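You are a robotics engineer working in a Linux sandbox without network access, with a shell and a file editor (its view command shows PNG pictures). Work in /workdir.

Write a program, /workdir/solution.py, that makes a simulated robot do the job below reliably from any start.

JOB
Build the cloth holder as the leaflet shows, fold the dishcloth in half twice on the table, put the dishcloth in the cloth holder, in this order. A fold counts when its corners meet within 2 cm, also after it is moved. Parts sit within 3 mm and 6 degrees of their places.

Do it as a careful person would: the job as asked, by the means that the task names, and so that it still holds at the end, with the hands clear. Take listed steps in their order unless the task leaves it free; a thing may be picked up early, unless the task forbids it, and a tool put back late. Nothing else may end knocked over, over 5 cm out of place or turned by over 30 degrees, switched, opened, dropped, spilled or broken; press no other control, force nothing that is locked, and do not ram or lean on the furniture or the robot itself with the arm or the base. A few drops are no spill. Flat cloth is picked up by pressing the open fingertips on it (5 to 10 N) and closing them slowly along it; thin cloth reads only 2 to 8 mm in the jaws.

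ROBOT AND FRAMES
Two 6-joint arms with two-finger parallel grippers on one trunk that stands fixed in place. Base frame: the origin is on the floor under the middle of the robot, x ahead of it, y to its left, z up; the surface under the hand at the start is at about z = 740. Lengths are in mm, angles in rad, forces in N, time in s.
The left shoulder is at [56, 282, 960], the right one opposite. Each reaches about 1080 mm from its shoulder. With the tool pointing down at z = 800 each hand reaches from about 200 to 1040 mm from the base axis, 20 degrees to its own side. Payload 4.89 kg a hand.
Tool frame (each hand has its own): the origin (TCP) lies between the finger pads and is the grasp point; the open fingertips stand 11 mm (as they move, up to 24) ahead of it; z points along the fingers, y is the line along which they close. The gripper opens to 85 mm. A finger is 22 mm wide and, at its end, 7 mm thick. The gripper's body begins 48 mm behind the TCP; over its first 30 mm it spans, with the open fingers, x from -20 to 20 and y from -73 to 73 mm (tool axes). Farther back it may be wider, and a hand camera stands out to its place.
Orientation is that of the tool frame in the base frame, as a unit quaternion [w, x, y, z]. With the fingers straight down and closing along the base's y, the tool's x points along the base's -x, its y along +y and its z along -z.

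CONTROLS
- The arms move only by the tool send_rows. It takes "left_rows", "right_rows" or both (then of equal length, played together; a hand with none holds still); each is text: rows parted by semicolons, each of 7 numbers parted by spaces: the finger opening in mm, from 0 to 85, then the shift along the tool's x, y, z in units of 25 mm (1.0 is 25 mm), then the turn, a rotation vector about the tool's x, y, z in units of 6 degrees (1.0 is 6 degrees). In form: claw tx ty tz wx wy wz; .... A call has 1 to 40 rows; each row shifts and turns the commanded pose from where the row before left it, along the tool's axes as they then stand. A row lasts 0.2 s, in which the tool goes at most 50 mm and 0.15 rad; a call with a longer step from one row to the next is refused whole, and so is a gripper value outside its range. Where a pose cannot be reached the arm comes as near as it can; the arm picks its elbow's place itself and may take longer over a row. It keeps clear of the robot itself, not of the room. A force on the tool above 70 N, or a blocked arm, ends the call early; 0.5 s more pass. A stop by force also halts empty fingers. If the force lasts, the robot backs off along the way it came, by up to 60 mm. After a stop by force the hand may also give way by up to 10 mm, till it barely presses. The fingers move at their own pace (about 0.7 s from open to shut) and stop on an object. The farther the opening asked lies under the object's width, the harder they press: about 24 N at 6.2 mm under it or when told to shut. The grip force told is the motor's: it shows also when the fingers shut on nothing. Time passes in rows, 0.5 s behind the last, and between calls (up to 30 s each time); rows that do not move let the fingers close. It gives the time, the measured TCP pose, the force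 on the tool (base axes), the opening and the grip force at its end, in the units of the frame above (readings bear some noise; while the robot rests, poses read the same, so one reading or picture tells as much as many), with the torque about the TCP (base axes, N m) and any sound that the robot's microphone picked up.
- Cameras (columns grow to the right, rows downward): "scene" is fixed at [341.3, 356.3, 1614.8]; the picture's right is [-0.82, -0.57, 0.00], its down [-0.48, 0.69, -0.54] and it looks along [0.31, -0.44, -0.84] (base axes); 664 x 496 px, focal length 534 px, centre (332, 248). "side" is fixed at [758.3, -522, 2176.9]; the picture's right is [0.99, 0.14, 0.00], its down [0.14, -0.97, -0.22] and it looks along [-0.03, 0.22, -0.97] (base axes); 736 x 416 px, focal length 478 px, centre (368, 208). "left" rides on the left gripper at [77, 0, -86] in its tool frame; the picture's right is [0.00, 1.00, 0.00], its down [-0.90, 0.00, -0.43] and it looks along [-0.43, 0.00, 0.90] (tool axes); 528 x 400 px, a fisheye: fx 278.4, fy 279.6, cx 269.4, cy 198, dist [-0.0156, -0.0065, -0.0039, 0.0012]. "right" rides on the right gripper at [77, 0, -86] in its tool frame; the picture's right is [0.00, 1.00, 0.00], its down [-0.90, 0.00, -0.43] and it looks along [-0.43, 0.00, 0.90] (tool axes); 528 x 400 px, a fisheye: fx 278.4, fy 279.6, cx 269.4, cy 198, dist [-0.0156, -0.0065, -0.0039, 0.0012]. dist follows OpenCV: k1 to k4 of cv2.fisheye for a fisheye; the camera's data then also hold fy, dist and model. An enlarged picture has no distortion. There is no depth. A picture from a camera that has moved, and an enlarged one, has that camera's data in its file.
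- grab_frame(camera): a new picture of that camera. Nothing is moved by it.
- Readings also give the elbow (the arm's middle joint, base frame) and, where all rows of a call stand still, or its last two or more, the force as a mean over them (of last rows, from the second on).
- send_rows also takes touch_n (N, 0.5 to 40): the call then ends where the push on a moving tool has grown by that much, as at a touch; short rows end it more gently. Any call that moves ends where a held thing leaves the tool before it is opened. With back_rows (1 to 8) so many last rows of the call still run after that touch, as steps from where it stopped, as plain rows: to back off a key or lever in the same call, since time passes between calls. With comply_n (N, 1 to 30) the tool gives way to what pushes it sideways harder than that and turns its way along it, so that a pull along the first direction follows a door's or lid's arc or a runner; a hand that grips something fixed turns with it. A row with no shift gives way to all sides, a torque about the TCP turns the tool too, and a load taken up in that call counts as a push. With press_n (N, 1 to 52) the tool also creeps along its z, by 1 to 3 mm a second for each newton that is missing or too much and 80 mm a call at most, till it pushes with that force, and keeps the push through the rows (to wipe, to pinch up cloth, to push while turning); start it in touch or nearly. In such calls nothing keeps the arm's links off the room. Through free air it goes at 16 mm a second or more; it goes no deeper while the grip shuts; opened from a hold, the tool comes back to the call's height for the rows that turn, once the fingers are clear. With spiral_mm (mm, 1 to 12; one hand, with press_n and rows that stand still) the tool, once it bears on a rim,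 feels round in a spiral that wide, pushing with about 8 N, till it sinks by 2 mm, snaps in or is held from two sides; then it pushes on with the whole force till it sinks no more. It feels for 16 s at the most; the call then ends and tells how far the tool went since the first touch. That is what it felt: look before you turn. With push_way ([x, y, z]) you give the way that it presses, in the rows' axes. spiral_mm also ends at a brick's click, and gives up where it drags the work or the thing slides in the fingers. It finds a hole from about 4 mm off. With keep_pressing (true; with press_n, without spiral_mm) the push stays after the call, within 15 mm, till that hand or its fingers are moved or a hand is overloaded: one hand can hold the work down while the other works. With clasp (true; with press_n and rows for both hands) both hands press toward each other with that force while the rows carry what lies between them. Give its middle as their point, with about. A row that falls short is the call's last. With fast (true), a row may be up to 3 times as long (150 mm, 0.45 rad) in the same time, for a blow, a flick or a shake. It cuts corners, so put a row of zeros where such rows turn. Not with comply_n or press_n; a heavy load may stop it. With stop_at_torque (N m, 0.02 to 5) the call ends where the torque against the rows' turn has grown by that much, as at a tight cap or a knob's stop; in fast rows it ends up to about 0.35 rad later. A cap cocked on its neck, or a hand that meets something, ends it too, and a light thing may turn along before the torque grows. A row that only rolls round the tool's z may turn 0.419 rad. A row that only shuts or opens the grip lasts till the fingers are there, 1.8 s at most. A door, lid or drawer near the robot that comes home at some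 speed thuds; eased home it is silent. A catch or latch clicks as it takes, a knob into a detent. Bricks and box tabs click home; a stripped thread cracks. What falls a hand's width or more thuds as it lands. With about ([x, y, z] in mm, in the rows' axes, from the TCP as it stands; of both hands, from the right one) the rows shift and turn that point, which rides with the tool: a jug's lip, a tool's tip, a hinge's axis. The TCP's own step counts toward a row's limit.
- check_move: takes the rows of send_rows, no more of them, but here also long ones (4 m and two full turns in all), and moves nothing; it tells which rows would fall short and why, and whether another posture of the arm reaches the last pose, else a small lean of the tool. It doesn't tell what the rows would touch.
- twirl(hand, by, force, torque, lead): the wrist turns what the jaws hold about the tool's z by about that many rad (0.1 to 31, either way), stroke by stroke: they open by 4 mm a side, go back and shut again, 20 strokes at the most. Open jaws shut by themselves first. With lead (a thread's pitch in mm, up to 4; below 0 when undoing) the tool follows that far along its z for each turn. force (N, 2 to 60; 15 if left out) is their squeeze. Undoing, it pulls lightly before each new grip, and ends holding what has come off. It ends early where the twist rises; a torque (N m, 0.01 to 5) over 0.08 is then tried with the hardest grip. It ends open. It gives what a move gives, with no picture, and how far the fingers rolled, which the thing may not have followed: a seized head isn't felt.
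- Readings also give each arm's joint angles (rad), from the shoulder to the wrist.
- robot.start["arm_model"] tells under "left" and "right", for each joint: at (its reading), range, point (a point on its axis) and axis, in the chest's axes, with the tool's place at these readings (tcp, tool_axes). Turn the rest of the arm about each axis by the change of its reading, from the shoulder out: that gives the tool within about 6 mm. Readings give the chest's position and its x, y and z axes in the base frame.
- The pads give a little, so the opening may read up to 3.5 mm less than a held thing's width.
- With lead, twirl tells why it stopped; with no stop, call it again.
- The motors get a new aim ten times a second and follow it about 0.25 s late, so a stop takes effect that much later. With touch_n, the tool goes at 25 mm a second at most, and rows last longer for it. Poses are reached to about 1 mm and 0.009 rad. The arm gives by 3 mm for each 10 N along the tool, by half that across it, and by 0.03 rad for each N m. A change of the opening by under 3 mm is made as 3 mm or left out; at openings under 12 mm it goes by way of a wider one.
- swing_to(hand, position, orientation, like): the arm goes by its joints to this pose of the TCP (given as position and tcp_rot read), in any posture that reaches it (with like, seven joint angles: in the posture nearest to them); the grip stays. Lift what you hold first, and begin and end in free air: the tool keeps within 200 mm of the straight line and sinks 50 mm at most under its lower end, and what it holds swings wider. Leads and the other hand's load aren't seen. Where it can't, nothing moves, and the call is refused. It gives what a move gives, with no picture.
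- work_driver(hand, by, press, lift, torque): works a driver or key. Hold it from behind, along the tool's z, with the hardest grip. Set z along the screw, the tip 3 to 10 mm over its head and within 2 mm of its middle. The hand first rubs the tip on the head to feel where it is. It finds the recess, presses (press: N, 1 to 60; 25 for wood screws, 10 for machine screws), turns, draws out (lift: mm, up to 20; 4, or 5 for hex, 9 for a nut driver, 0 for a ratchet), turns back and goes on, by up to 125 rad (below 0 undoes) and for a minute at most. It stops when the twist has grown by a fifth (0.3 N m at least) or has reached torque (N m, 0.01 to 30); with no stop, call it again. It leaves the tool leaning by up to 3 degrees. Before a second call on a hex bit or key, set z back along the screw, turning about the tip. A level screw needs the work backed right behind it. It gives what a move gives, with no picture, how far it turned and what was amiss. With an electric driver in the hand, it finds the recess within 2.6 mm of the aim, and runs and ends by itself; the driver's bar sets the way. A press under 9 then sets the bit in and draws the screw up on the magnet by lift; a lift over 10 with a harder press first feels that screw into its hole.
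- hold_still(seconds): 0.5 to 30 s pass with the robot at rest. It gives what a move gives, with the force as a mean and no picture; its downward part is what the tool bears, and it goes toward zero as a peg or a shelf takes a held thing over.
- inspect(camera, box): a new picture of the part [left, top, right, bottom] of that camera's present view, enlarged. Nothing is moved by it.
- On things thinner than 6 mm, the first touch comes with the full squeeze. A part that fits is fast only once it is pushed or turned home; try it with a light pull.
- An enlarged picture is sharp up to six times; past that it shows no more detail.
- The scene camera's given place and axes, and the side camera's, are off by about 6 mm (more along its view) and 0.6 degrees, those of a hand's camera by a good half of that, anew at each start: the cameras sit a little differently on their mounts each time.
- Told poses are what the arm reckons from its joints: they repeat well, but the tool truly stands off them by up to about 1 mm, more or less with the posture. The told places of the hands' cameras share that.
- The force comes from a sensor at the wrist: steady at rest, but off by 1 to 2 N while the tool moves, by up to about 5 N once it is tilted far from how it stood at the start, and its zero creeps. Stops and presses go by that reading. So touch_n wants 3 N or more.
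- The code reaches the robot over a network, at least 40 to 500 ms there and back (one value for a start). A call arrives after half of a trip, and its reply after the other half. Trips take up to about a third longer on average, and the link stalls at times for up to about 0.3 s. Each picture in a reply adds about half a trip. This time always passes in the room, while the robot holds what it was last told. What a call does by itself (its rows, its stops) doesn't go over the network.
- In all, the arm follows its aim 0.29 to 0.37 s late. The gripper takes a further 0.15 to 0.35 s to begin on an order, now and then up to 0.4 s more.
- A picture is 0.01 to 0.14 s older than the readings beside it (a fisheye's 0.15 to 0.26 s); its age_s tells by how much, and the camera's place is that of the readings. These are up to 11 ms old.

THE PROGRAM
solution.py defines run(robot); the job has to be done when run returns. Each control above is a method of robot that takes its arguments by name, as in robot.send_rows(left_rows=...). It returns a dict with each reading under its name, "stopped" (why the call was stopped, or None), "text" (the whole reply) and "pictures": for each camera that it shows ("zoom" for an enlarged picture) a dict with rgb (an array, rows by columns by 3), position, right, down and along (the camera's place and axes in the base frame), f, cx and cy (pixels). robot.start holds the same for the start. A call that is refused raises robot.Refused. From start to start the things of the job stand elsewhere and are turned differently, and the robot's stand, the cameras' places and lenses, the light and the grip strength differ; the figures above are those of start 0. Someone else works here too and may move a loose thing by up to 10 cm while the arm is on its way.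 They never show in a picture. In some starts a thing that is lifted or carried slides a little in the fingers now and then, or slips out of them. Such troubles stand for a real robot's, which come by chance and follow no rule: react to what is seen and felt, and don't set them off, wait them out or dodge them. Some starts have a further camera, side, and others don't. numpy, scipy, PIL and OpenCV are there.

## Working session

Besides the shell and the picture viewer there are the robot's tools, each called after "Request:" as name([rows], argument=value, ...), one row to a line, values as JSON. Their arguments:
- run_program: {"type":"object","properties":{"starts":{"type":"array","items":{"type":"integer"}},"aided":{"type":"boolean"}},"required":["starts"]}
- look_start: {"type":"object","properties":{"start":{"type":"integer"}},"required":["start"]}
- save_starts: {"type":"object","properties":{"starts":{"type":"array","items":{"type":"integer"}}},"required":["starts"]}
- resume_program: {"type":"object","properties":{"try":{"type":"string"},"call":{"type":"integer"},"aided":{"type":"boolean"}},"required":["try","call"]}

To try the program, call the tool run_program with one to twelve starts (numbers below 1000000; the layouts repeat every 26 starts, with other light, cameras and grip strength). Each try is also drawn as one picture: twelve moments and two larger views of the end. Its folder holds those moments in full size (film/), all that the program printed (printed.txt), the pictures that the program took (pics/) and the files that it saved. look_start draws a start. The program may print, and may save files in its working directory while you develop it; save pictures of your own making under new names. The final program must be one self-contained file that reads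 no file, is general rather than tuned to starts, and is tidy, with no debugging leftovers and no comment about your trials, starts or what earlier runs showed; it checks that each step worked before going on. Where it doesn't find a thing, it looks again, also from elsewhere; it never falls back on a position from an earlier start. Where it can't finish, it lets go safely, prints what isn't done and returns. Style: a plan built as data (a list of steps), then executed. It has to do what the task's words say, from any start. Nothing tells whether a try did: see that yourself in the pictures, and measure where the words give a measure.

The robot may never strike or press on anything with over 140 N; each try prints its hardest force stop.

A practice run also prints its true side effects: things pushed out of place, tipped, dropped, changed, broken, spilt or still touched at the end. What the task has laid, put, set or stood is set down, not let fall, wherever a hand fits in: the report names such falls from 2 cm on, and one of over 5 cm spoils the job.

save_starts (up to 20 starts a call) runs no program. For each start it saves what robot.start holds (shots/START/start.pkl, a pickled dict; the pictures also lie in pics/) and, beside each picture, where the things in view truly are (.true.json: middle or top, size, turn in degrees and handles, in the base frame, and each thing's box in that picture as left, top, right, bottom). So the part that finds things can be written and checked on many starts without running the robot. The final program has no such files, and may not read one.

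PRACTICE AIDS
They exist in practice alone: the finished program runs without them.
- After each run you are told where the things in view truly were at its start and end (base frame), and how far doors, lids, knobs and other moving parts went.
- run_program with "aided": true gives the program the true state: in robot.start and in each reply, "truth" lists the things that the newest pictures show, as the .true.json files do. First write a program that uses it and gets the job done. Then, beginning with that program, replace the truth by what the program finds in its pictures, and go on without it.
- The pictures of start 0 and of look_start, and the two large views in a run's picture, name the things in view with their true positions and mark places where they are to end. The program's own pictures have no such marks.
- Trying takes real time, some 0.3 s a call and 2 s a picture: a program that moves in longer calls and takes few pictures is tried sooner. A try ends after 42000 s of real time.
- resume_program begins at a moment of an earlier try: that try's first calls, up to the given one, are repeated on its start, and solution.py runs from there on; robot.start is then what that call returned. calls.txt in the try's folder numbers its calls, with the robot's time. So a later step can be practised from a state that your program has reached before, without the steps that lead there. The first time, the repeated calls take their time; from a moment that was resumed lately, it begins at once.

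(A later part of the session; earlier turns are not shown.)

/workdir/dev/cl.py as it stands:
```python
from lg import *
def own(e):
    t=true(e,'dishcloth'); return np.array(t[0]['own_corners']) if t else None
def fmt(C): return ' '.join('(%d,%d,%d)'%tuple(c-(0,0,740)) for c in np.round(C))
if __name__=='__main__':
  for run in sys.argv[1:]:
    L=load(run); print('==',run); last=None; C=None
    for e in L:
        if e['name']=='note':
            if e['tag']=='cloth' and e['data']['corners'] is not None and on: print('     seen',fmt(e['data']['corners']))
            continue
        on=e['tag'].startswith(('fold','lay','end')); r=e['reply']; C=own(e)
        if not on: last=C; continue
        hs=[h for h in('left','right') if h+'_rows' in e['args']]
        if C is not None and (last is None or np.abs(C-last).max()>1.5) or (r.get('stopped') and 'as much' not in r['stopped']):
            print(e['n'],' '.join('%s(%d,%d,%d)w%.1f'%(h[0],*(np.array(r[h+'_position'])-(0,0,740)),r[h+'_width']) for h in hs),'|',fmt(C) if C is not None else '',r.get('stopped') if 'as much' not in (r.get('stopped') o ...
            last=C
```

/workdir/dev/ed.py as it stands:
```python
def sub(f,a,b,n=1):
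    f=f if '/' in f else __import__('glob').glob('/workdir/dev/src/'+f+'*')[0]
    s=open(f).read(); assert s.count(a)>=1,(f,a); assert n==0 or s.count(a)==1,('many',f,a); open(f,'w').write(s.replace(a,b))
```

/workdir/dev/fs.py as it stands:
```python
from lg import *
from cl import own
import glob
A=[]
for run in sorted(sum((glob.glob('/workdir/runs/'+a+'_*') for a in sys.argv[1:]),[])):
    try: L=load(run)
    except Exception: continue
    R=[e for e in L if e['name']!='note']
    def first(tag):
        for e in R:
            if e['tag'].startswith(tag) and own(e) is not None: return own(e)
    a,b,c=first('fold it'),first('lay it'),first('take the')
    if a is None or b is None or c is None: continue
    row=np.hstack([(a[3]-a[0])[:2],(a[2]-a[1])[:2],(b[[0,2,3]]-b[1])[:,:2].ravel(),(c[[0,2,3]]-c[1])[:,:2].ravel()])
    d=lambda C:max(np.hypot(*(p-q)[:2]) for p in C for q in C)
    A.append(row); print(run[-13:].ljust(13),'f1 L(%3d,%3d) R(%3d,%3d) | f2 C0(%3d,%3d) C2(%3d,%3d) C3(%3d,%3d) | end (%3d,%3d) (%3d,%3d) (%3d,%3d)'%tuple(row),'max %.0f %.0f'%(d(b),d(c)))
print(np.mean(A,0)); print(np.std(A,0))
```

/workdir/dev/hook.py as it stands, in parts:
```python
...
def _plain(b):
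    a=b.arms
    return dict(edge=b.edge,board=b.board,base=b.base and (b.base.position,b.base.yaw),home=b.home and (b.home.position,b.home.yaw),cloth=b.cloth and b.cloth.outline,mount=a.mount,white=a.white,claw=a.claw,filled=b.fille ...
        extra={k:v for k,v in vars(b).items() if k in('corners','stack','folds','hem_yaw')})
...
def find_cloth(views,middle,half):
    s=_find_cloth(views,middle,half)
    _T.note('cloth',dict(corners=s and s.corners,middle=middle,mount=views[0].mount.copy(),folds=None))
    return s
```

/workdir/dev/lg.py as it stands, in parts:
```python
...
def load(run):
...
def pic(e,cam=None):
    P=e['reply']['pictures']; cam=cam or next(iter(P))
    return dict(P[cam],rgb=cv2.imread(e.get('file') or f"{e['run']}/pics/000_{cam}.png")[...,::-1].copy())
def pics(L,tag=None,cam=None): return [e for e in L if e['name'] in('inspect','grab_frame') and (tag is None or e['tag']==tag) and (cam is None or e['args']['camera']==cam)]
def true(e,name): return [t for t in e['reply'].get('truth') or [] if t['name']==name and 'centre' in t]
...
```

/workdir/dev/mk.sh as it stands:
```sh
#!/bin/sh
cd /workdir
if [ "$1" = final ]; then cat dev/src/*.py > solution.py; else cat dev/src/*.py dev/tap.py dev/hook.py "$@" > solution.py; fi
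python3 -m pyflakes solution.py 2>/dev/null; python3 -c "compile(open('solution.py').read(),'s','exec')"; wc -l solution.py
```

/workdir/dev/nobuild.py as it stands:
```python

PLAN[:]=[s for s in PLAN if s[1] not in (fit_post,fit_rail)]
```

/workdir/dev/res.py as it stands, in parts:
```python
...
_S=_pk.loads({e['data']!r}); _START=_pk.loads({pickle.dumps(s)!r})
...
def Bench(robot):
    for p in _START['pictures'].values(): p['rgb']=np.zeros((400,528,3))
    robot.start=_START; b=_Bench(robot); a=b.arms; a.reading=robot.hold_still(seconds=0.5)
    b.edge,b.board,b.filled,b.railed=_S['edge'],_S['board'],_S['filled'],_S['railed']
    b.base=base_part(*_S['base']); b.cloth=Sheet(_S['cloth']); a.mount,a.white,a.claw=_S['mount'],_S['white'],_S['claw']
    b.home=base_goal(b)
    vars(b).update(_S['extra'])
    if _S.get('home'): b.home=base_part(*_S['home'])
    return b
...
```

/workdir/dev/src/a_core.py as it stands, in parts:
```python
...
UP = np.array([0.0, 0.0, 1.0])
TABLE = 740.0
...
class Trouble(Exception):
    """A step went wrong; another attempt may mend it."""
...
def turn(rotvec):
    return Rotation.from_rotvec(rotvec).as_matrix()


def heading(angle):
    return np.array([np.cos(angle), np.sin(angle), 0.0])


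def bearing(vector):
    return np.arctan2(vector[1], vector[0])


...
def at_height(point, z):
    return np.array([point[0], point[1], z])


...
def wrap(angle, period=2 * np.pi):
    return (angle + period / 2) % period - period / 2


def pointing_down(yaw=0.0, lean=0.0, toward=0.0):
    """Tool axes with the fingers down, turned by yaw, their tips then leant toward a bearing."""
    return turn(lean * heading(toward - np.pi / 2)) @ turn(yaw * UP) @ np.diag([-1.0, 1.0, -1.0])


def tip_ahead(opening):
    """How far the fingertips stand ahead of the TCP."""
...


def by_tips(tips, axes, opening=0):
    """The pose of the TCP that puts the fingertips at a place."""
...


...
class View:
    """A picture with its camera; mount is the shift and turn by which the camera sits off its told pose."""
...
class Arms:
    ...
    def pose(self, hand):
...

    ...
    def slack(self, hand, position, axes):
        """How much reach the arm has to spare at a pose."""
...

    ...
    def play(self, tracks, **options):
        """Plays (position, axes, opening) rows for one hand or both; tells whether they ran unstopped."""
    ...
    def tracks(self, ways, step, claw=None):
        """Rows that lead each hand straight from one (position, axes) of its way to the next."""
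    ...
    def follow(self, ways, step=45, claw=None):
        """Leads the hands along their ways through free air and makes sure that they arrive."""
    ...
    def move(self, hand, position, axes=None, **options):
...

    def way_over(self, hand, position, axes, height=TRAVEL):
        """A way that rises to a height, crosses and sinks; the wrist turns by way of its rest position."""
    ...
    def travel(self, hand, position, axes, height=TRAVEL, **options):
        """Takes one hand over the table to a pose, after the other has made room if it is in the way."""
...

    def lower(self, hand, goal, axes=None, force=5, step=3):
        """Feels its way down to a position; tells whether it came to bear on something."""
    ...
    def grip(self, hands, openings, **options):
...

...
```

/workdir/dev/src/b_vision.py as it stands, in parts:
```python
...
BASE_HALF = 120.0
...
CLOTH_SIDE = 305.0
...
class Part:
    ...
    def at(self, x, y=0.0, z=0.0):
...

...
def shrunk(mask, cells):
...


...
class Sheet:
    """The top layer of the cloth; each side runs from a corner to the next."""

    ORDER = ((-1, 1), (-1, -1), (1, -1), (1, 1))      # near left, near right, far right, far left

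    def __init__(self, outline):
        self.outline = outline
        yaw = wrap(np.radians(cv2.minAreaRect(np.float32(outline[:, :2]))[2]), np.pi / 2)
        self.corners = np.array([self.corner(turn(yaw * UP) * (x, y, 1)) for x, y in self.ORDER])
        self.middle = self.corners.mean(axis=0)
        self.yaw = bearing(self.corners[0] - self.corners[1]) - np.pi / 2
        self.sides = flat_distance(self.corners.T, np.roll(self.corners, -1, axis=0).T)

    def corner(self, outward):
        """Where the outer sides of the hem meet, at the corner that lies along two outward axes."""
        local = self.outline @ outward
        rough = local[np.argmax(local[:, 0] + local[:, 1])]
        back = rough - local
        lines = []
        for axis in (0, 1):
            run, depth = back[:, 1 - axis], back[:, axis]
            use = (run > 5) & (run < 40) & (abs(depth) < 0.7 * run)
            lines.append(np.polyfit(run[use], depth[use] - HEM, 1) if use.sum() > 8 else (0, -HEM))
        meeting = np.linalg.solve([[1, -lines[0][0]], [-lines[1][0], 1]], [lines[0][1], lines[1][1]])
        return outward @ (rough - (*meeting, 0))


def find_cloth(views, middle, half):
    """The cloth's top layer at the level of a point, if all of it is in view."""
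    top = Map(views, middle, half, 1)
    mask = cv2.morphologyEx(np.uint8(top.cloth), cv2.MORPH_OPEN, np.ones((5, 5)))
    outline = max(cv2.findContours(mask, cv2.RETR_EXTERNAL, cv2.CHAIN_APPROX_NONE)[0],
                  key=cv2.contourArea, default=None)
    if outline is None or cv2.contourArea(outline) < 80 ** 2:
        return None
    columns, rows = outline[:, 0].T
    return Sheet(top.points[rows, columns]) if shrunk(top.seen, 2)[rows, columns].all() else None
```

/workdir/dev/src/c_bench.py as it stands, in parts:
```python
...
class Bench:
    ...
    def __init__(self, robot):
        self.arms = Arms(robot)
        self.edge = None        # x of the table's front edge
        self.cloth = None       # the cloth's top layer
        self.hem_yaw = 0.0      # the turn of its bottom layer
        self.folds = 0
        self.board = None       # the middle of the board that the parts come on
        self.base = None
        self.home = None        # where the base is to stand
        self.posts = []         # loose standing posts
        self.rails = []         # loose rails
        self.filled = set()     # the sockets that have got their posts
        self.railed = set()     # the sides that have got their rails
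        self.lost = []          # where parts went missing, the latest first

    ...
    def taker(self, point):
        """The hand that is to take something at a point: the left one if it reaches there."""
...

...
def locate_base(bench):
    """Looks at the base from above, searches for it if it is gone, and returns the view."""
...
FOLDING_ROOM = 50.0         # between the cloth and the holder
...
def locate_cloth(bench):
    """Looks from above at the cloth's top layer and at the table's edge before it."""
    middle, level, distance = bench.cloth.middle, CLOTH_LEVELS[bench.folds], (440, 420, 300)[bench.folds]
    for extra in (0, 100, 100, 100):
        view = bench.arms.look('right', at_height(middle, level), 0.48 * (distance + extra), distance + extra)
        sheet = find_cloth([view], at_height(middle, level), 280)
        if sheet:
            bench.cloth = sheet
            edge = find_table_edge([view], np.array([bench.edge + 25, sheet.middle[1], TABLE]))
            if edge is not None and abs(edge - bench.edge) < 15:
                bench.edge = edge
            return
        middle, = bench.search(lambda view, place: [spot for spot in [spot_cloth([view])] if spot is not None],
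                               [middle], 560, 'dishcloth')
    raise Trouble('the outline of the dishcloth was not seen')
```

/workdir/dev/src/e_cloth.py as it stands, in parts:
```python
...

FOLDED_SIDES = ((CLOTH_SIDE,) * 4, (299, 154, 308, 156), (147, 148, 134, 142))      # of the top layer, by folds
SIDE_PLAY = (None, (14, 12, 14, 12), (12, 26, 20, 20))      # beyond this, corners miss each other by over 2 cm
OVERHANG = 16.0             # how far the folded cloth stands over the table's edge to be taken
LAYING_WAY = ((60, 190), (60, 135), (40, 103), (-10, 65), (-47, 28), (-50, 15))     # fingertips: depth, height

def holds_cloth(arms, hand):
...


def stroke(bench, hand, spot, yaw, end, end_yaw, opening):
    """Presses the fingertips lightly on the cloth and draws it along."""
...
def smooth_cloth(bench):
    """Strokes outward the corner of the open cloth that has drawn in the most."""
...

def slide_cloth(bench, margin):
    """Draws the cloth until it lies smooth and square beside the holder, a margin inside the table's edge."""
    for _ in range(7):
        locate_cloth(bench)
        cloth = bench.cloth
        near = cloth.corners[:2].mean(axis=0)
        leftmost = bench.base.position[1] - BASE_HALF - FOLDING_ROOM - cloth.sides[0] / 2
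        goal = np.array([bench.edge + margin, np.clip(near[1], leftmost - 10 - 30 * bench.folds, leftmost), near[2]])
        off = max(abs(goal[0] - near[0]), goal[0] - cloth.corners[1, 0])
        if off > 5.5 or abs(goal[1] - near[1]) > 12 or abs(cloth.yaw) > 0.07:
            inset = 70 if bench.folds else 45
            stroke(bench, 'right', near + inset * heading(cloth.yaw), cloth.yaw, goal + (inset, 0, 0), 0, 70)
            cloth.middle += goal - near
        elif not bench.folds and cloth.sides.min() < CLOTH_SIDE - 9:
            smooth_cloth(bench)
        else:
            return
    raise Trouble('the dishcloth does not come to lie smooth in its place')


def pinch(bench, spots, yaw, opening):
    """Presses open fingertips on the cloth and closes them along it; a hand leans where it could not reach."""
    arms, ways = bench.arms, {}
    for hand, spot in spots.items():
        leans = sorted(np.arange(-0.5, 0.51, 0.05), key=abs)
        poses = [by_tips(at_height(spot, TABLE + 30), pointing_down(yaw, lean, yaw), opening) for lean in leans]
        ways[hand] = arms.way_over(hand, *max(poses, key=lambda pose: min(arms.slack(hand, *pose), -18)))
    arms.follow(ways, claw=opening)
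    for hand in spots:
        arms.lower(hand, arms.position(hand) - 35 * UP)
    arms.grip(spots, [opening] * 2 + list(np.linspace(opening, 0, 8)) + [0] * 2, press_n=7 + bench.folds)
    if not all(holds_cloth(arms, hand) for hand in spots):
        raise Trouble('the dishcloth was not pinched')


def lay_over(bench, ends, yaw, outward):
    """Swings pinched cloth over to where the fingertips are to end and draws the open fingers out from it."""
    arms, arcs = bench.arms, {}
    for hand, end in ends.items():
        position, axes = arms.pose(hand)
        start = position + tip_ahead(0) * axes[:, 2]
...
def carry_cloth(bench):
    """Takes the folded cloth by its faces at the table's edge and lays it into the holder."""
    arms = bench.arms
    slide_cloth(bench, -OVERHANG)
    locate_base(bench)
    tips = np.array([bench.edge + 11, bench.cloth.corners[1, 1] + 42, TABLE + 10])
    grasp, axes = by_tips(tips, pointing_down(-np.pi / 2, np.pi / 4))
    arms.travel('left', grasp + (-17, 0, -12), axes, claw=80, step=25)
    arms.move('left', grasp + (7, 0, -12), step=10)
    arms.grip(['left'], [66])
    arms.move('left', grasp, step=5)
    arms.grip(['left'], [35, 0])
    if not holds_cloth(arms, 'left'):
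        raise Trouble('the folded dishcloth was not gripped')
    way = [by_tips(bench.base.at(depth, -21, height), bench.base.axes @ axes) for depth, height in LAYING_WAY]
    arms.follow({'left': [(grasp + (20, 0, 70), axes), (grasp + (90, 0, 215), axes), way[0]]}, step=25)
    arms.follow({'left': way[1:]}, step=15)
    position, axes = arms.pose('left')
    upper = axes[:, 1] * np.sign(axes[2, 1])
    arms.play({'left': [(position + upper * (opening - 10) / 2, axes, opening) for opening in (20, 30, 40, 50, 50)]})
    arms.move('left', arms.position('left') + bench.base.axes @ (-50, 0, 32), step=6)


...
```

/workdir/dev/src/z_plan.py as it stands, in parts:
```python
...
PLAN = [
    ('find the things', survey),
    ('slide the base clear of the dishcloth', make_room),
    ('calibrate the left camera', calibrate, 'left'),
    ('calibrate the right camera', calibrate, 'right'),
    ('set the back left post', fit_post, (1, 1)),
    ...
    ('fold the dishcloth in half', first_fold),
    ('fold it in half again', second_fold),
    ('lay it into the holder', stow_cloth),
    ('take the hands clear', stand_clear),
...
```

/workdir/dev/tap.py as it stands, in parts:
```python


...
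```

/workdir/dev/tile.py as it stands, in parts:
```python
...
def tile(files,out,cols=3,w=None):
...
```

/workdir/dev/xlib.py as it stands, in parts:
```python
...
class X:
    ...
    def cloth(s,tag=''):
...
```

```bash
cd /workdir/dev; cp -r src src_pinch2; cat > xf.py <<'EOF'

OVERHANG=20
def take_at_edge(bench, hand, y):
    arms = bench.arms
    yaw = -np.copysign(np.pi / 2, arms.shoulder[hand][1])
    grasp, axes = by_tips(np.array([bench.edge + 11, y, TABLE + 10]), pointing_down(yaw, np.pi / 4))
    arms.travel(hand, grasp + (-21, 0, -12), axes, claw=80, step=25)
    arms.move(hand, grasp + (7, 0, -12), step=10)
    arms.grip([hand], [66])
    arms.move(hand, grasp, step=5)
    arms.grip([hand], [35, 0])
    return yaw

def second_fold(bench):
    arms=bench.arms
    locate_cloth(bench)
    c=bench.cloth
    stroke(bench,'right',c.middle,c.yaw,np.array([bench.edge+150,c.middle[1],0]),np.pi/2,85)
    for _ in range(3):
        locate_cloth(bench); c=bench.cloth
        near=c.corners[:2].mean(axis=0); far=c.corners[2:].mean(axis=0); yaw=bearing(far-near)
        print(c.corners-(bench.edge,0,740),yaw)
        if abs(near[0]-bench.edge+OVERHANG)<4 and abs(yaw)<0.05: break
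        stroke(bench,'right',c.middle,yaw+np.pi/2,c.middle+(bench.edge-OVERHANG-near[0],0,0),np.pi/2,85)
    hand='left' if bench.edge<500 else 'right'
    hy=take_at_edge(bench,hand,near[1])
    bite=bench.edge+11-near[0]
    end=at_height(far-(bite+12)*heading(yaw),TABLE+34)
    position, axes = arms.pose(hand)
    start = position + tip_ahead(0) * axes[:, 2]
    last=pointing_down(hy+2*yaw,0.15,yaw+np.pi)
    twist = Rotation.from_matrix(axes.T @ last).as_rotvec()
    arc = [by_tips(start + (end - start) * (1 - np.cos(a)) / 2 + 85 * np.sin(a) * UP, axes @ turn(twist * min(1.5*a / np.pi,1))) for a in np.linspace(0, np.pi, 11)[1:]]
    arms.play(arms.tracks({hand:arc[:5]}, 15))
    arms.robot.grab_frame(camera='scene')
    arms.play(arms.tracks({hand:arc[5:]}, 15))
    arms.robot.grab_frame(camera=hand)
    arms.grip([hand],[20,35,35])
    arms.robot.grab_frame(camera=hand)
    arms.follow({hand:[by_tips(end+back*heading(yaw)+up*UP,pointing_down(hy+2*yaw)) for back,up in ((35,12),(38,60))]},step=10)
    bench.folds=2; bench.cloth.middle+=(75,0,0)
    locate_cloth(bench)
    c=bench.cloth
    stroke(bench,'right',c.middle,c.yaw+np.pi/2,np.array([bench.edge+75,c.middle[1],0]),0,70)
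    locate_cloth(bench)
PLAN[:]=[('fold it in half again',second_fold)]
EOF
python res.py 035_start80 "fold it" dev/xf.py
```

```text
1521 solution.py
resume 035_start80 call 52
```

Request:
resume_program(try="035_start80", call=52, aided=true)

```text
start 80: the program ran to its end; ended at 242 s after 48 calls; force stops 0; side effects: none; picture: runs/040_start80/film.png
truly, at the start (base frame, mm): cloth holder middle [641.0, 167.0, 754.0], turned -88.0 degrees; corner post middle [505.0, -355.0, 784.0], turned -90.0 degrees; corner post middle [565.0, -355.0, 784.0], turned -90.0 degrees; corner post middle [625.0, -355.0, 784.0], turned -90.0 degrees; corner post middle [685.0, -355.0, 784.0], turned -90.0 degrees; holder rail middle [576.0, -589.0, 747.0], turned 81.0 degrees; holder rail middle [595.0, -470.0, 757.0], turned -90.0 degrees; holder rail middle [595.0, -415.0, 757.0], turned -90.0 degrees; dishcloth middle [606.0, -131.0, 743.0], its own corners [[451.0, 28.0, 743.0], [448.0, -274.0, 745.0], [752.0, -283.0, 743.0], [754.0, 19.0, 743.0]], 100% lying open; table top [795.0, -140.0, 740.0], turned 90.0 degrees; cloth holder top [641.0, 167.0, 754.0], turned -88.0 degrees; rail board middle [595.0, -440.0, 750.0], turned -90.0 degrees; red t-shirt middle [695.0, 567.0, 742.0], its own corners (two of the hem, then the upper outer ends) [[528.0, 335.0, 742.0], [861.0, 335.0, 742.0], [947.0, 681.0, 743.0], [442.0, 681.0, 743.0]], the middle of its top edge [695.0, 769.0, 742.0], 100% lying open; cloth holder leaflet middle [924.0, -44.0, 873.0], turned -79.0 degrees
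truly, at the end (base frame, mm): cloth holder middle [611.0, 195.0, 754.0], turned -91.0 degrees; corner post middle [505.0, -355.0, 784.0], turned -90.0 degrees; corner post middle [565.0, -355.0, 784.0], turned -90.0 degrees; corner post middle [625.0, -355.0, 784.0], turned -90.0 degrees; corner post middle [685.0, -355.0, 784.0], turned -90.0 degrees; holder rail middle [576.0, -589.0, 747.0], turned 81.0 degrees; holder rail middle [595.0, -470.0, 757.0], turned -90.0 degrees; holder rail middle [595.0, -415.0, 757.0], turned -90.0 degrees; dishcloth middle [468.0, -136.0, 753.0], its own corners [[402.0, -212.0, 761.0], [399.0, -205.0, 743.0], [399.0, -208.0, 749.0], [403.0, -221.0, 751.0]], 27% lying open; table top [795.0, -140.0, 740.0], turned 90.0 degrees; cloth holder top [611.0, 195.0, 754.0], turned -91.0 degrees; red t-shirt middle [695.0, 567.0, 742.0], its own corners (two of the hem, then the upper outer ends) [[528.0, 335.0, 742.0], [861.0, 335.0, 742.0], [947.0, 681.0, 743.0], [442.0, 681.0, 743.0]], the middle of its top edge [695.0, 769.0, 742.0], 100% lying open
[[   8.7  -40.7   14. ]
 [  -7.9 -197.    14. ]
 [ 287.2 -224.3   14. ]
 [ 310.3  -68.4   14. ]] -0.09186619780891818
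[[ -20.5  -54.2   14. ]
 [ -20.5 -210.4   14. ]
 [ 273.8 -211.2   14. ]
 [ 282.4  -54.1   14. ]] -0.0012271491664490883
wall 228
```

```bash
cd /workdir/dev; python cl.py 040_start80; python - <<'EOF'
from lg import *
from tile import tile
L=load('040_start80'); tile([e['file'] for e in pics(L)],'/tmp/a.png',4,400)
EOF
```

```text
== 040_start80
     seen (416,16,14) (422,-279,14) (577,-287,14) (574,22,14)
7 r(545,-132,18)w85.7 | (378,-192,2) (677,-223,3) (680,-223,12) (388,-195,12) 
     seen (405,-41,14) (389,-197,14) (684,-224,14) (707,-68,14)
17 r(525,-133,18)w85.3 | (365,-206,-8) (665,-211,3) (668,-211,12) (374,-210,8) 
     seen (376,-54,14) (376,-210,14) (670,-211,14) (679,-54,14)
25 l(390,-131,26)w65.9 | (365,-206,-6) (665,-211,3) (668,-211,12) (374,-210,9) 
26 l(390,-131,26)w4.8 | (363,-190,3) (664,-211,4) (666,-211,12) (372,-203,13) 
27 l(516,-131,130)w4.8 | (461,-165,110) (664,-211,4) (666,-211,12) (522,-209,135) 
28  | (463,-173,114) (664,-211,4) (666,-211,12) (516,-209,135) 
29 l(634,-132,57)w4.8 | (633,-197,66) (664,-211,4) (666,-211,10) (662,-205,53) 
31 l(634,-133,58)w34.9 | (666,-203,43) (664,-211,4) (666,-211,10) (675,-204,37) 
33 l(669,-132,117)w34.9 | (673,-206,21) (664,-211,3) (666,-211,9) (681,-207,11) 
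     seen (526,-63,25) (523,-204,25) (675,-209,25) (671,-56,25)
41 r(471,-133,31)w70.3 | (404,-213,21) (400,-205,3) (399,-208,9) (404,-221,12) 
42 r(637,-134,235)w70.3 | (402,-212,21) (399,-205,3) (399,-208,9) (403,-221,11) 
     seen (402,-62,25) (401,-213,25) (555,-197,25) (536,-56,25)
```

View /tmp/a.png

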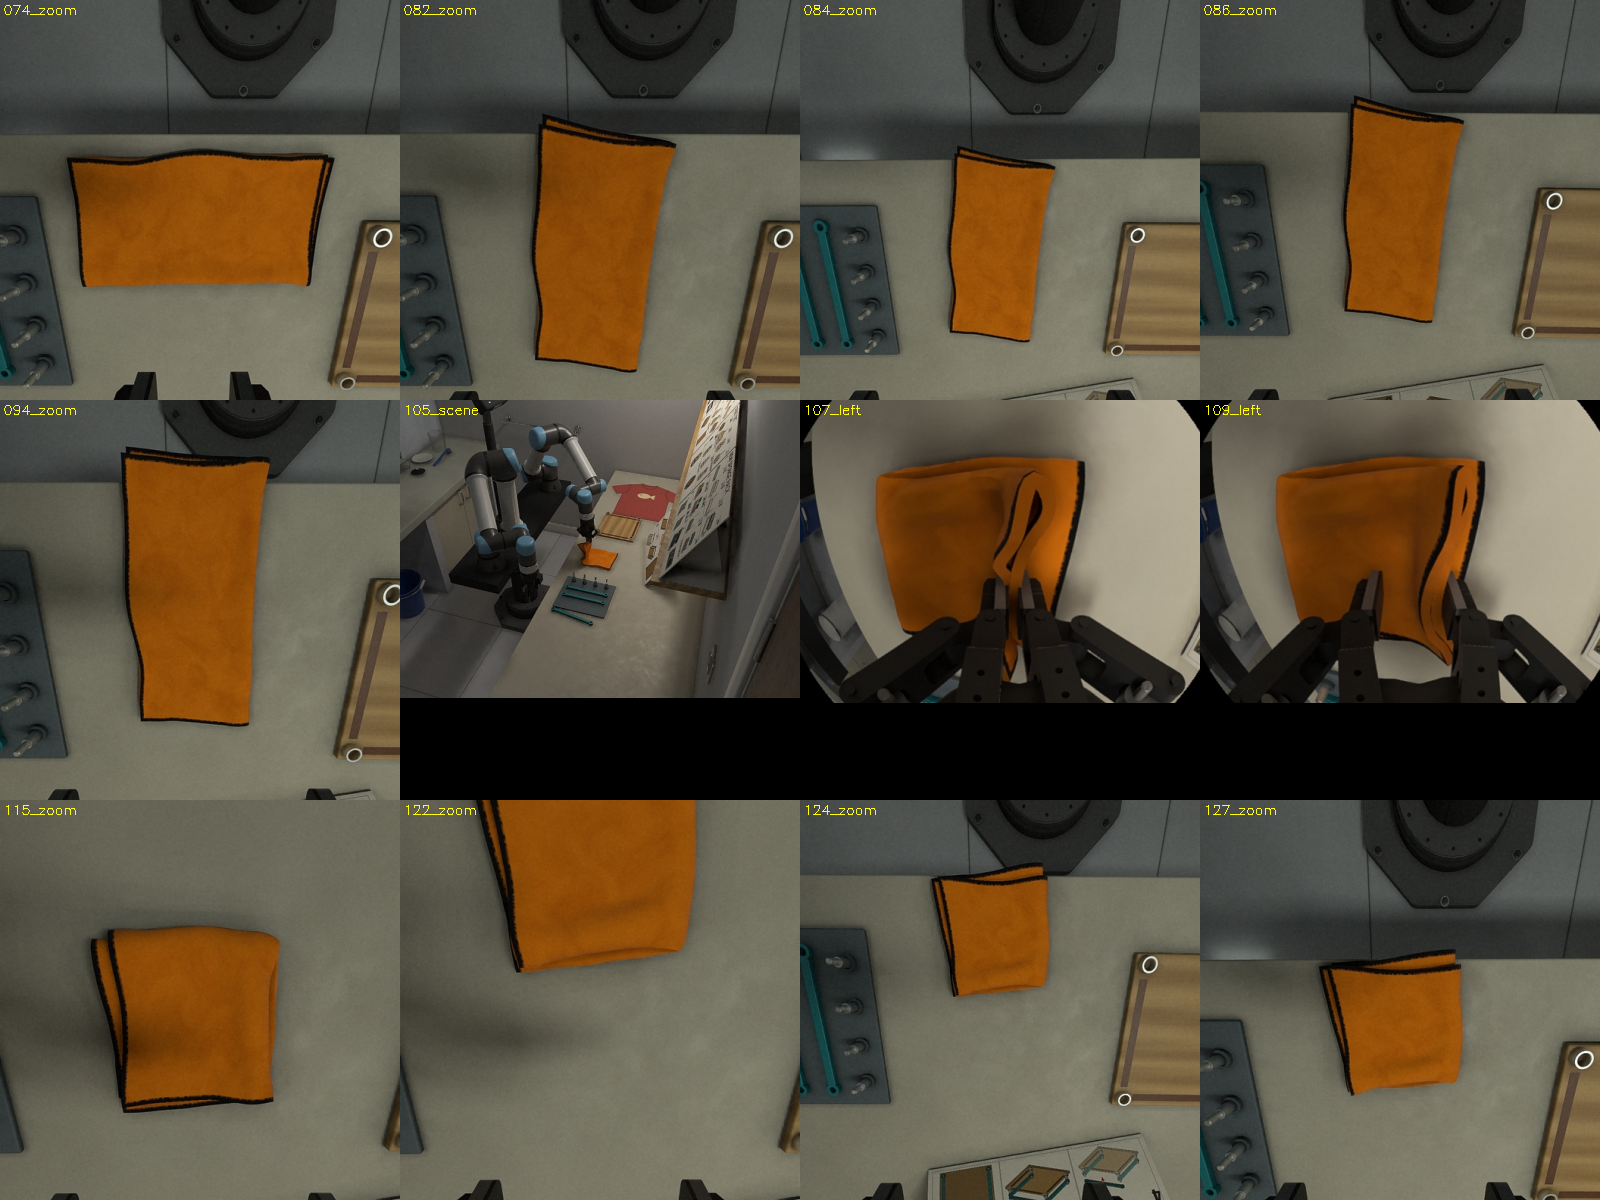

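```bash
cd /workdir/dev; python - <<'EOF'
from ed import sub
import re
sub('b_','''    """The top layer of the cloth; each side runs from a corner to the next."""''','''    """The top layer of the cloth; each side runs from a corner to the next, and the hems face its open side."""''')
sub('b_','''    def __init__(self, outline):
        self.outline = outline
''','''    def __init__(self, outline, hemmed):
        self.outline = outline
        self.open_side = bearing((outline - outline.mean(axis=0))[hemmed].sum(axis=0))
''')
sub('b_','''    return Sheet(top.points[rows, columns]) if shrunk(top.seen, 2)[rows, columns].all() else None''','''    if not shrunk(top.seen, 2)[rows, columns].all():
        return None
    darkest = cv2.erode(cv2.GaussianBlur(top.rgb[..., 0], (0, 0), 1), np.ones((11, 11)))
    return Sheet(top.points[rows, columns], darkest[rows, columns] < 0.25 * np.median(top.rgb[top.cloth, 0]))''')
s=open('src/e_cloth.py').read()
a=s.index('def slide_cloth'); b=s.index("    way = [by_tips(bench.base.at(depth")
s=s[:a]+'''def slide_cloth(bench, margin):
    """Draws the cloth until it lies smooth and square beside the holder, a margin inside the table's edge."""
    for _ in range(7):
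        locate_cloth(bench)
        cloth = bench.cloth
        near = cloth.corners[:2].mean(axis=0)
        lane = bench.base.position[1] - BASE_HALF - FOLDING_ROOM - CLOTH_SIDE / 2
        goal = np.array([bench.edge + margin, np.clip(near[1], lane - 10, lane + 30 * bench.folds), near[2]])
        off = max(abs(goal[0] - near[0]), goal[0] - cloth.corners[1, 0])
        if off > 5.5 or abs(goal[1] - near[1]) > 12 or abs(cloth.yaw) > 0.07:
            inset, yaw = ((45, 0), (150, np.pi / 2), (70, 0))[bench.folds]
            stroke(bench, 'right', near + inset * heading(cloth.yaw), yaw + cloth.yaw, goal + (inset, 0, 0), yaw, 70)
            cloth.middle += goal - near
        elif not bench.folds and cloth.sides.min() < CLOTH_SIDE - 9:
            smooth_cloth(bench)
        else:
            return
    raise Trouble('the dishcloth does not come to lie smooth in its place')


def turn_cloth(bench, open_side):
    """Turns the folded cloth on the table by quarter turns until its open side faces a bearing."""
    for _ in range(4):
        cloth = bench.cloth
        quarters = np.round(wrap(open_side - cloth.open_side + cloth.yaw) / (np.pi / 2))
        if quarters == 0:
            return
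        yaw, end_yaw = (0, np.pi / 2) if quarters > 0 else (np.pi / 2, 0)
        end = np.array([bench.edge - OVERHANG + CLOTH_SIDE / 2 / bench.folds, *cloth.middle[1:]])
        stroke(bench, 'right', cloth.middle, yaw + cloth.yaw, end, end_yaw, 80)
        cloth.middle = end
        locate_cloth(bench)
    raise Trouble('the dishcloth does not turn')


def pinch(bench, spots, yaw, opening=46):
    """Presses open fingertips on the cloth and closes them along it; a hand leans where it could not reach."""
    arms, ways = bench.arms, {}
    for hand, spot in spots.items():
        leans = sorted(np.arange(-0.5, 0.51, 0.05), key=abs)
        poses = [by_tips(at_height(spot, TABLE + 30), pointing_down(yaw, lean, yaw), opening) for lean in leans]
        ways[hand] = arms.way_over(hand, *max(poses, key=lambda pose: min(arms.slack(hand, *pose), -18)))
    arms.follow(ways, claw=opening)
    for hand in spots:
        arms.lower(hand, arms.position(hand) - 35 * UP)
    arms.grip(spots, [opening] * 2 + list(np.linspace(opening, 0, 8)) + [0] * 2, press_n=7)
    if not all(holds_cloth(arms, hand) for hand in spots):
        raise Trouble('the dishcloth was not pinched')


def take_at_edge(bench, hand, y):
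    """Scoops up the cloth where it stands over the table's edge and grips its faces; returns the hand's yaw."""
    arms, yaw = bench.arms, -np.pi / 2 if hand == 'left' else np.pi / 2
    grasp, axes = by_tips(np.array([bench.edge + BITE, y, TABLE + 10]), pointing_down(yaw, np.pi / 4))
    arms.travel(hand, grasp + (-21, 0, -12), axes, claw=80, step=25)
    arms.move(hand, grasp + (7, 0, -12), step=10)
    arms.grip([hand], [66])
    arms.move(hand, grasp, step=5)
    arms.grip([hand], [35, 0])
    if not holds_cloth(arms, hand):
        raise Trouble('the dishcloth was not gripped')
    return yaw


def lay_over(bench, ends, yaw, onward, lean):
    """Swings held cloth over along a bearing, lets go at the ends and sweeps the flap flat with the fingers."""
    arms, arcs = bench.arms, {}
    for hand, end in ends.items():
        position, axes = arms.pose(hand)
        start = position + tip_ahead(0) * axes[:, 2]
        twist = Rotation.from_matrix(axes.T @ pointing_down(yaw, -lean, onward)).as_rotvec()
        arcs[hand] = [by_tips(start + (end - start) * (1 - np.cos(a)) / 2 + 85 * np.sin(a) * UP,
                              axes @ turn(twist * a / np.pi)) for a in np.linspace(0, np.pi, 11)[1:]]
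    if not arms.play(arms.tracks(arcs, 15)) or not all(holds_cloth(arms, hand) for hand in ends):
        reached = np.argmin([np.linalg.norm(arms.position(hand) - position) for position, _ in arcs[hand]])
        arms.follow({hand: way[reached::-1] for hand, way in arcs.items()}, step=15)
        raise Trouble('the dishcloth slipped from the fingers')
    opening = 30 + 5 * bench.folds
    arms.grip(ends, [opening - 15, opening, opening])
    bench.folds += 1
    bench.cloth.middle += 65 * heading(onward)
    arms.follow({hand: [by_tips(end + on * heading(onward) + up * UP, pointing_down(yaw, 0.25 - lean, onward))
                        for on, up in ((55, 12), (58, 60))] for hand, end in ends.items()}, step=10)


def check_fold(bench):
    """Corners that miss each other make a side of the top layer longer or shorter."""
    locate_cloth(bench)
    if (np.abs(bench.cloth.sides - FOLDED_SIDES[bench.folds]) > SIDE_PLAY[bench.folds]).any():
        raise Trouble('the corners of the dishcloth do not meet')


def first_fold(bench):
    """Folds the far half of the cloth onto the near half, a corner in each hand."""
    if bench.folds == 0:
        slide_cloth(bench, 0)
        near_left, near_right, far_right, far_left = bench.cloth.corners
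        yaw = bench.cloth.yaw
        frame = turn(yaw * UP)
        pinch(bench, {'left': far_left + frame @ (-18, -24, 0), 'right': far_right + frame @ (-18, 24, 0)},
              yaw + np.pi / 2)
        lay_over(bench, {'left': near_left + frame @ (52, -32, 17), 'right': near_right + frame @ (65, 26, 17)},
                 yaw + np.pi / 2, yaw + np.pi, 0.6)
    check_fold(bench)


def second_fold(bench):
    """Folds the near end of the halved cloth onto its far end."""
    if bench.folds == 1:
        slide_cloth(bench, -OVERHANG)
        near_left, near_right, far_right, far_left = bench.cloth.corners
        hand, onward = bench.taker((far_left + far_right) / 2), bearing(far_right - near_right)
        yaw = take_at_edge(bench, hand, near_right[1] + 76)
        end = far_right + turn(2 * onward * UP) @ (near_right[0] - bench.edge - BITE - 24, 76, 20)
        lay_over(bench, {hand: end}, yaw + 2 * onward, onward, 0.25)
    check_fold(bench)


def carry_cloth(bench):
    """Takes the folded cloth beside its corners and lays it into the holder."""
    arms = bench.arms
    slide_cloth(bench, -OVERHANG)
    locate_base(bench)
    take_at_edge(bench, 'left', bench.cloth.corners[1, 1] + 42)
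    grasp, axes = arms.pose('left')
'''+s[b:]
open('src/e_cloth.py','w').write(s)
sub('e_','''FOLDED_SIDES = ((CLOTH_SIDE,) * 4, (299, 154, 308, 156), (147, 148, 134, 142))      # of the top layer, by folds
SIDE_PLAY = (None, (14, 12, 14, 12), (12, 26, 20, 20))      # beyond this, corners miss each other by over 2 cm
OVERHANG = 16.0             # how far the folded cloth stands over the table's edge to be taken
''','''FOLDED_SIDES = {1: (299, 154, 308, 156), 2: (142, 147, 150, 140)}       # of the top layer, by the number of folds
SIDE_PLAY = {1: (14, 12, 14, 12), 2: (20, 12, 26, 20)}      # beyond this, corners miss each other by over 2 cm
OVERHANG = 20.0             # how far folded cloth stands over the table's edge to be taken
BITE = 11.0                 # how far the fingertips then reach over the table
''')
sub('z_',"""    ('fold it in half again', second_fold),
""","""    ('turn its end to the front', turn_cloth, -np.pi / 2),
    ('fold it in half again', second_fold),
    ('turn its corners to the front right', turn_cloth, -3 * np.pi / 4),
""")
sub('c_',"        self.hem_yaw = 0.0      # the turn of its bottom layer\n","")
sub('c_',"(440, 420, 300)","(440, 440, 300)")
sub('./res.py',"Sheet(_S['cloth'])","Sheet(_S['cloth'],slice(0,1)); b.cloth.open_side=_S.get('open',0)")
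sub('./hook.py',"mount=a.mount,","open=b.cloth and b.cloth.open_side,mount=a.mount,")
sub('./hook.py',"corners=s and s.corners,","corners=s and s.corners,open=s and s.open_side,")
sub('./cl.py',"('fold','lay','end')","('fold','lay','end','turn')")
sub('./fs.py',"first('fold it')","first('turn its end')")
EOF
cat > f8.py <<'EOF'
from v import *
for run in sorted(sum((glob.glob('/workdir/runs/'+a+'_*') for a in sys.argv[1:]),[])):
    L=load(run); out=[]
    S=pickle.loads([e for e in L if e['name']=='note' and e['tag']=='state'][-1]['data'])
    for e,n in zip(L,L[1:]):
        if e['name']=='inspect' and n['name']=='note' and n['tag']=='cloth' and n['data']['middle'][2]>750 and e['args']['camera']=='right':
            s=find_cloth([View(pic(e),S['mount']['right'],S['white']['right'])],n['data']['middle'],280)
            if s: out.append(round(np.degrees(s.open_side-s.yaw)%360))
    print(run[-11:],out)
EOF
python f8.py 031 039 040
```

```text
031_start61 [180, 179, 222, 224, 226]
031_start62 [179, 179, 233, 230, 231, 231, 231, 231, 231, 231]
031_start63 [179, 180, 228, 228, 229]
031_start64 [179, 180, 229, 229, 228]
031_start65 [179, 178, 237, 227, 228]
031_start67 [179, 179, 229, 227, 227, 227, 229, 228, 227, 227]
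031_start68 [179, 179, 233, 231, 238]
031_start71 [179, 179, 238, 239, 228]
031_start74 [179, 179, 230, 230, 230, 230, 230, 230, 230, 229]
031_start75 [178, 177, 228, 228, 228]
031_start76 [185, 185, 229, 229, 229, 229, 229, 229, 229, 229]
031_start77 [179, 179, 227, 226, 227]
039_start52 [179, 179, 226, 226, 228]
039_start57 [179, 179, 227, 226, 227]
039_start58 [178, 178, 226, 226, 227]
039_start59 [179, 179, 227, 227, 227]
039_start70 [179, 179, 228, 228, 229]
039_start84 [178, 178, 228, 228, 228]
039_start93 [179, 179, 227, 227, 228]
039_start95 [179, 179, 230, 229, 229]
040_start80 [179, 269, 262, 317, 230]
```

```bash
cd /workdir/dev; ./mk.sh dev/nobuild.py; python - <<'EOF'
import glob,json
for s in range(26):
    f=glob.glob(f'/workdir/shots/{s}/pics/*scene*.true.json')
    if not f: continue
    T=json.load(open(f[0])); T=T if isinstance(T,list) else T.get('things',T)
    t=[x for x in T if x['name']=='table'][0]['top']; print(s,int(t[0]-400),int(t[1]),end=' | ')
EOF
```

```text
1492 solution.py
0 545 -140 | 1 495 -40 | 2 395 -140 | 3 395 10 | 4 395 -40 | 5 445 -90 | 6 445 -90 | 7 545 10 | 8 445 -90 | 9 545 -140 | 10 545 -90 | 11 445 -40 | 12 495 -140 | 13 595 -90 | 14 445 -190 | 15 545 -90 | 16 445 -140 | 17 595 -140 | 18 445 -190 | 19 595 -90 | 20 395 10 | 21 495 10 | 22 595 -40 | 23 445 -40 | 24 495 -190 | 25 545 -140 | 
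```

Request:
run_program(starts=[95,59,70,84], aided=true)

```text
start 95: the program ran to its end; ended at 530 s after 211 calls; force stops 0; side effects: none; picture: runs/041_start95/film.png
truly, at the start (base frame, mm): cloth holder middle [869.0, 203.0, 754.0], turned -94.0 degrees; corner post middle [712.0, -346.0, 784.0], turned -95.0 degrees; corner post middle [772.0, -352.0, 784.0], turned -95.0 degrees; corner post middle [832.0, -357.0, 784.0], turned -95.0 degrees; corner post middle [891.0, -362.0, 784.0], turned -95.0 degrees; holder rail middle [737.0, -608.0, 753.0], turned -140.0 degrees; holder rail middle [792.0, -469.0, 757.0], turned -95.0 degrees; holder rail middle [796.0, -414.0, 757.0], turned -95.0 degrees; dishcloth middle [806.0, -131.0, 743.0], its own corners [[651.0, 27.0, 743.0], [648.0, -275.0, 745.0], [952.0, -283.0, 743.0], [954.0, 19.0, 743.0]], 100% lying open; table top [995.0, -140.0, 740.0], turned 90.0 degrees; cloth holder top [869.0, 203.0, 754.0], turned -94.0 degrees; rail board middle [794.0, -439.0, 750.0], turned -95.0 degrees
truly, at the end (base frame, mm): cloth holder middle [742.0, 183.0, 754.0], turned -89.0 degrees; corner post middle [712.0, -346.0, 784.0], turned -95.0 degrees; corner post middle [772.0, -352.0, 784.0], turned -95.0 degrees; corner post middle [832.0, -357.0, 784.0], turned -95.0 degrees; corner post middle [891.0, -362.0, 784.0], turned -95.0 degrees; holder rail middle [737.0, -608.0, 753.0], turned -140.0 degrees; holder rail middle [792.0, -469.0, 757.0], turned -95.0 degrees; holder rail middle [796.0, -414.0, 757.0], turned -95.0 degrees; dishcloth middle [738.0, 187.0, 769.0], its own corners [[658.0, 121.0, 774.0], [668.0, 122.0, 757.0], [668.0, 121.0, 763.0], [669.0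, 110.0, 767.0]], 26% lying open; table top [995.0, -140.0, 740.0], turned 90.0 degrees; cloth holder top [742.0, 183.0, 754.0], turned -89.0 degrees
fold the dishcloth in half: the dishcloth does not come to lie smooth in its place
fold the dishcloth in half: the dishcloth does not come to lie smooth in its place
wall 974

start 59: the program ran to its end; ended at 343 s after 126 calls; force stops 0; side effects: none; picture: runs/041_start59/film.png
truly, at the start (base frame, mm): cloth holder middle [769.0, 314.0, 755.0], turned -68.0 degrees; corner post middle [663.0, -203.0, 784.0], turned -93.0 degrees; corner post middle [723.0, -206.0, 784.0], turned -93.0 degrees; corner post middle [783.0, -209.0, 784.0], turned -93.0 degrees; corner post middle [843.0, -211.0, 784.0], turned -93.0 degrees; holder rail middle [720.0, -462.0, 753.0], turned -152.0 degrees; holder rail middle [747.0, -322.0, 757.0], turned -93.0 degrees; holder rail middle [731.0, -247.0, 757.0], turned -98.0 degrees; dishcloth middle [755.0, 19.0, 743.0], its own corners [[601.0, 178.0, 743.0], [598.0, -124.0, 745.0], [902.0, -133.0, 743.0], [902.0, 170.0, 743.0]], 100% lying open; table top [945.0, 10.0, 740.0], turned 90.0 degrees; cloth holder top [769.0, 314.0, 755.0], turned -68.0 degrees; rail board middle [749.0, -292.0, 750.0], turned -93.0 degrees
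truly, at the end (base frame, mm): cloth holder middle [702.0, 342.0, 754.0], turned -88.0 degrees; corner post middle [663.0, -203.0, 784.0], turned -93.0 degrees; corner post middle [723.0, -206.0, 784.0], turned -93.0 degrees; corner post middle [783.0, -209.0, 784.0], turned -93.0 degrees; corner post middle [843.0, -211.0, 784.0], turned -93.0 degrees; holder rail middle [720.0, -462.0, 753.0], turned -152.0 degrees; holder rail middle [747.0, -322.0, 757.0], turned -93.0 degrees; holder rail middle [731.0, -247.0, 757.0], turned -98.0 degrees; dishcloth middle [695.0, 343.0, 767.0], its own corners [[615.0, 284.0, 776.0], [622.0, 270.0, 757.0], [626.0, 265.0, 764.0], [625.0, 271.0, 769.0]], 27% lying open; table top [945.0, 10.0, 740.0], turned 90.0 degrees; cloth holder top [702.0, 342.0, 754.0], turned -88.0 degrees
wall 827

start 70: the program ran to its end; ended at 298 s after 107 calls; force stops 0; side effects: none; picture: runs/041_start70/film.png
truly, at the start (base frame, mm): cloth holder middle [639.0, 103.0, 755.0], turned -107.0 degrees; corner post middle [555.0, -405.0, 784.0], turned -90.0 degrees; corner post middle [615.0, -405.0, 784.0], turned -90.0 degrees; corner post middle [675.0, -405.0, 784.0], turned -90.0 degrees; corner post middle [735.0, -405.0, 784.0], turned -90.0 degrees; holder rail middle [634.0, -672.0, 747.0], turned -57.0 degrees; holder rail middle [645.0, -520.0, 757.0], turned -90.0 degrees; holder rail middle [645.0, -465.0, 757.0], turned -90.0 degrees; dishcloth middle [657.0, -180.0, 743.0], its own corners [[506.0, -21.0, 743.0], [499.0, -323.0, 745.0], [801.0, -331.0, 743.0], [804.0, -30.0, 743.0]], 100% lying open; table top [845.0, -190.0, 740.0], turned 90.0 degrees; cloth holder top [639.0, 103.0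, 755.0], turned -107.0 degrees; rail board middle [645.0, -490.0, 750.0], turned -90.0 degrees
truly, at the end (base frame, mm): cloth holder middle [608.0, 140.0, 754.0], turned -90.0 degrees; corner post middle [555.0, -405.0, 784.0], turned -90.0 degrees; corner post middle [615.0, -405.0, 784.0], turned -90.0 degrees; corner post middle [675.0, -405.0, 784.0], turned -90.0 degrees; corner post middle [735.0, -405.0, 784.0], turned -90.0 degrees; holder rail middle [634.0, -672.0, 747.0], turned -57.0 degrees; holder rail middle [645.0, -520.0, 757.0], turned -90.0 degrees; holder rail middle [645.0, -465.0, 757.0], turned -90.0 degrees; dishcloth middle [601.0, 136.0, 766.0], its own corners [[524.0, 81.0, 776.0], [523.0, 66.0, 757.0], [529.0, 57.0, 763.0], [532.0, 67.0, 769.0]], 28% lying open; table top [845.0, -190.0, 740.0], turned 90.0 degrees; cloth holder top [608.0, 140.0, 754.0], turned -90.0 degrees; rail board middle [645.0, -490.0, 750.0], turned -90.0 degrees; red t-shirt middle [745.0, 517.0, 742.0], its own corners (two of the hem, then the upper outer ends) [[578.0, 285.0, 742.0], [911.0, 285.0, 742.0], [997.0, 631.0, 743.0], [492.0, 631.0, 743.0]], the middle of its top edge [745.0, 719.0, 742.0], 100% lying open
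wall 637

start 84: the program ran to its end; ended at 254 s after 104 calls; force stops 0; side effects: none; picture: runs/041_start84/film.png
truly, at the start (base frame, mm): cloth holder middle [657.0, 115.0, 754.0], turned -79.0 degrees; corner post middle [530.0, -303.0, 784.0], turned -91.0 degrees; corner post middle [590.0, -304.0, 784.0], turned -91.0 degrees; corner post middle [650.0, -305.0, 784.0], turned -91.0 degrees; corner post middle [710.0, -306.0, 784.0], turned -91.0 degrees; holder rail middle [559.0, -481.0, 757.0], turned 84.0 degrees; holder rail middle [618.0, -420.0, 757.0], turned -91.0 degrees; holder rail middle [619.0, -365.0, 757.0], turned -91.0 degrees; dishcloth middle [656.0, -79.0, 749.0], its own corners [[505.0, 72.0, 743.0], [498.0, -219.0, 745.0], [801.0, -230.0, 743.0], [803.0, 63.0, 770.0]], 100% lying open; table top [845.0, -90.0, 740.0], turned 90.0 degrees; cloth holder top [657.0, 115.0, 754.0], turned -79.0 degrees; rail board middle [619.0, -390.0, 750.0], turned -91.0 degrees; red t-shirt middle [745.0, 617.0, 742.0], its own corners (two of the hem, then the upper outer ends) [[578.0, 385.0, 742.0], [911.0, 385.0, 742.0], [997.0, 731.0, 743.0], [492.0, 731.0, 743.0]], the middle of its top edge [745.0, 819.0, 742.0], 100% lying open
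truly, at the end (base frame, mm): cloth holder middle [604.0, 239.0, 754.0], turned -93.0 degrees; corner post middle [530.0, -303.0, 784.0], turned -91.0 degrees; corner post middle [590.0, -304.0, 784.0], turned -91.0 degrees; corner post middle [650.0, -305.0, 784.0], turned -91.0 degrees; corner post middle [710.0, -306.0, 784.0], turned -91.0 degrees; holder rail middle [559.0, -481.0, 757.0], turned 84.0 degrees; holder rail middle [618.0, -420.0, 757.0], turned -91.0 degrees; holder rail middle [619.0, -365.0, 757.0], turned -91.0 degrees; dishcloth middle [635.0, -82.0, 752.0], its own corners [[687.0, -151.0, 762.0], [716.0, -156.0, 744.0], [713.0, -154.0, 750.0], [700.0, -152.0, 755.0]], 29% lying open; table top [845.0, -90.0, 740.0], turned 90.0 degrees; cloth holder top [604.0, 239.0, 754.0], turned -93.0 degrees; cloth holder leaflet middle [987.0, -49.0, 873.0], turned -85.0 degrees; rail board middle [619.0, -390.0, 750.0], turned -91.0 degrees; red t-shirt middle [745.0, 617.0, 742.0], its own corners (two of the hem, then the upper outer ends) [[578.0, 385.0, 742.0], [911.0, 385.0, 742.0], [997.0, 731.0, 743.0], [492.0, 731.0, 743.0]], the middle of its top edge [745.0, 819.0, 742.0], 100% lying open
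fold it in half again: the corners of the dishcloth do not meet
fold it in half again: the corners of the dishcloth do not meet
fold it in half again: the corners of the dishcloth do not meet
fold it in half again: the corners of the dishcloth do not meet
fold it in half again: the corners of the dishcloth do not meet
fold it in half again: the corners of the dishcloth do not meet
fold it in half again: the corners of the dishcloth do not meet
fold it in half again: the corners of the dishcloth do not meet
Not done: fold it in half again; turn its corners to the front right; lay it into the holder; take the hands clear
wall 587
```

```bash
cd /workdir/dev; python fs.py 041
```

```text
s/041_start59 f1 L(  0, -9) R(  2,  0) | f2 C0( -1, 15) C2(  1,  0) C3(  2,  6) | end ( -7, 14) (  4, -5) (  3,  1) max 15 22
s/041_start70 f1 L( -2, -8) R(  1,  0) | f2 C0(  1, 22) C2(  0,  0) C3(  3, 10) | end (  1, 15) (  6, -9) (  9,  1) max 22 25
s/041_start95 f1 L(  3,-14) R(  6, -1) | f2 C0( -1, -2) C2(  3,  0) C3(  5,-12) | end (-10, -1) (  0, -1) (  1,-12) max 13 16
[  0.3 -10.3   3.   -0.3  -0.3  11.7   1.3   0.    3.3   1.3  -5.3   9.3   3.3  -5.    4.3  -3.3]
[ 2.1  2.6  2.2  0.5  0.9 10.1  1.2  0.   1.2  9.6  4.6  7.3  2.5  3.3  3.4  6.1]
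```

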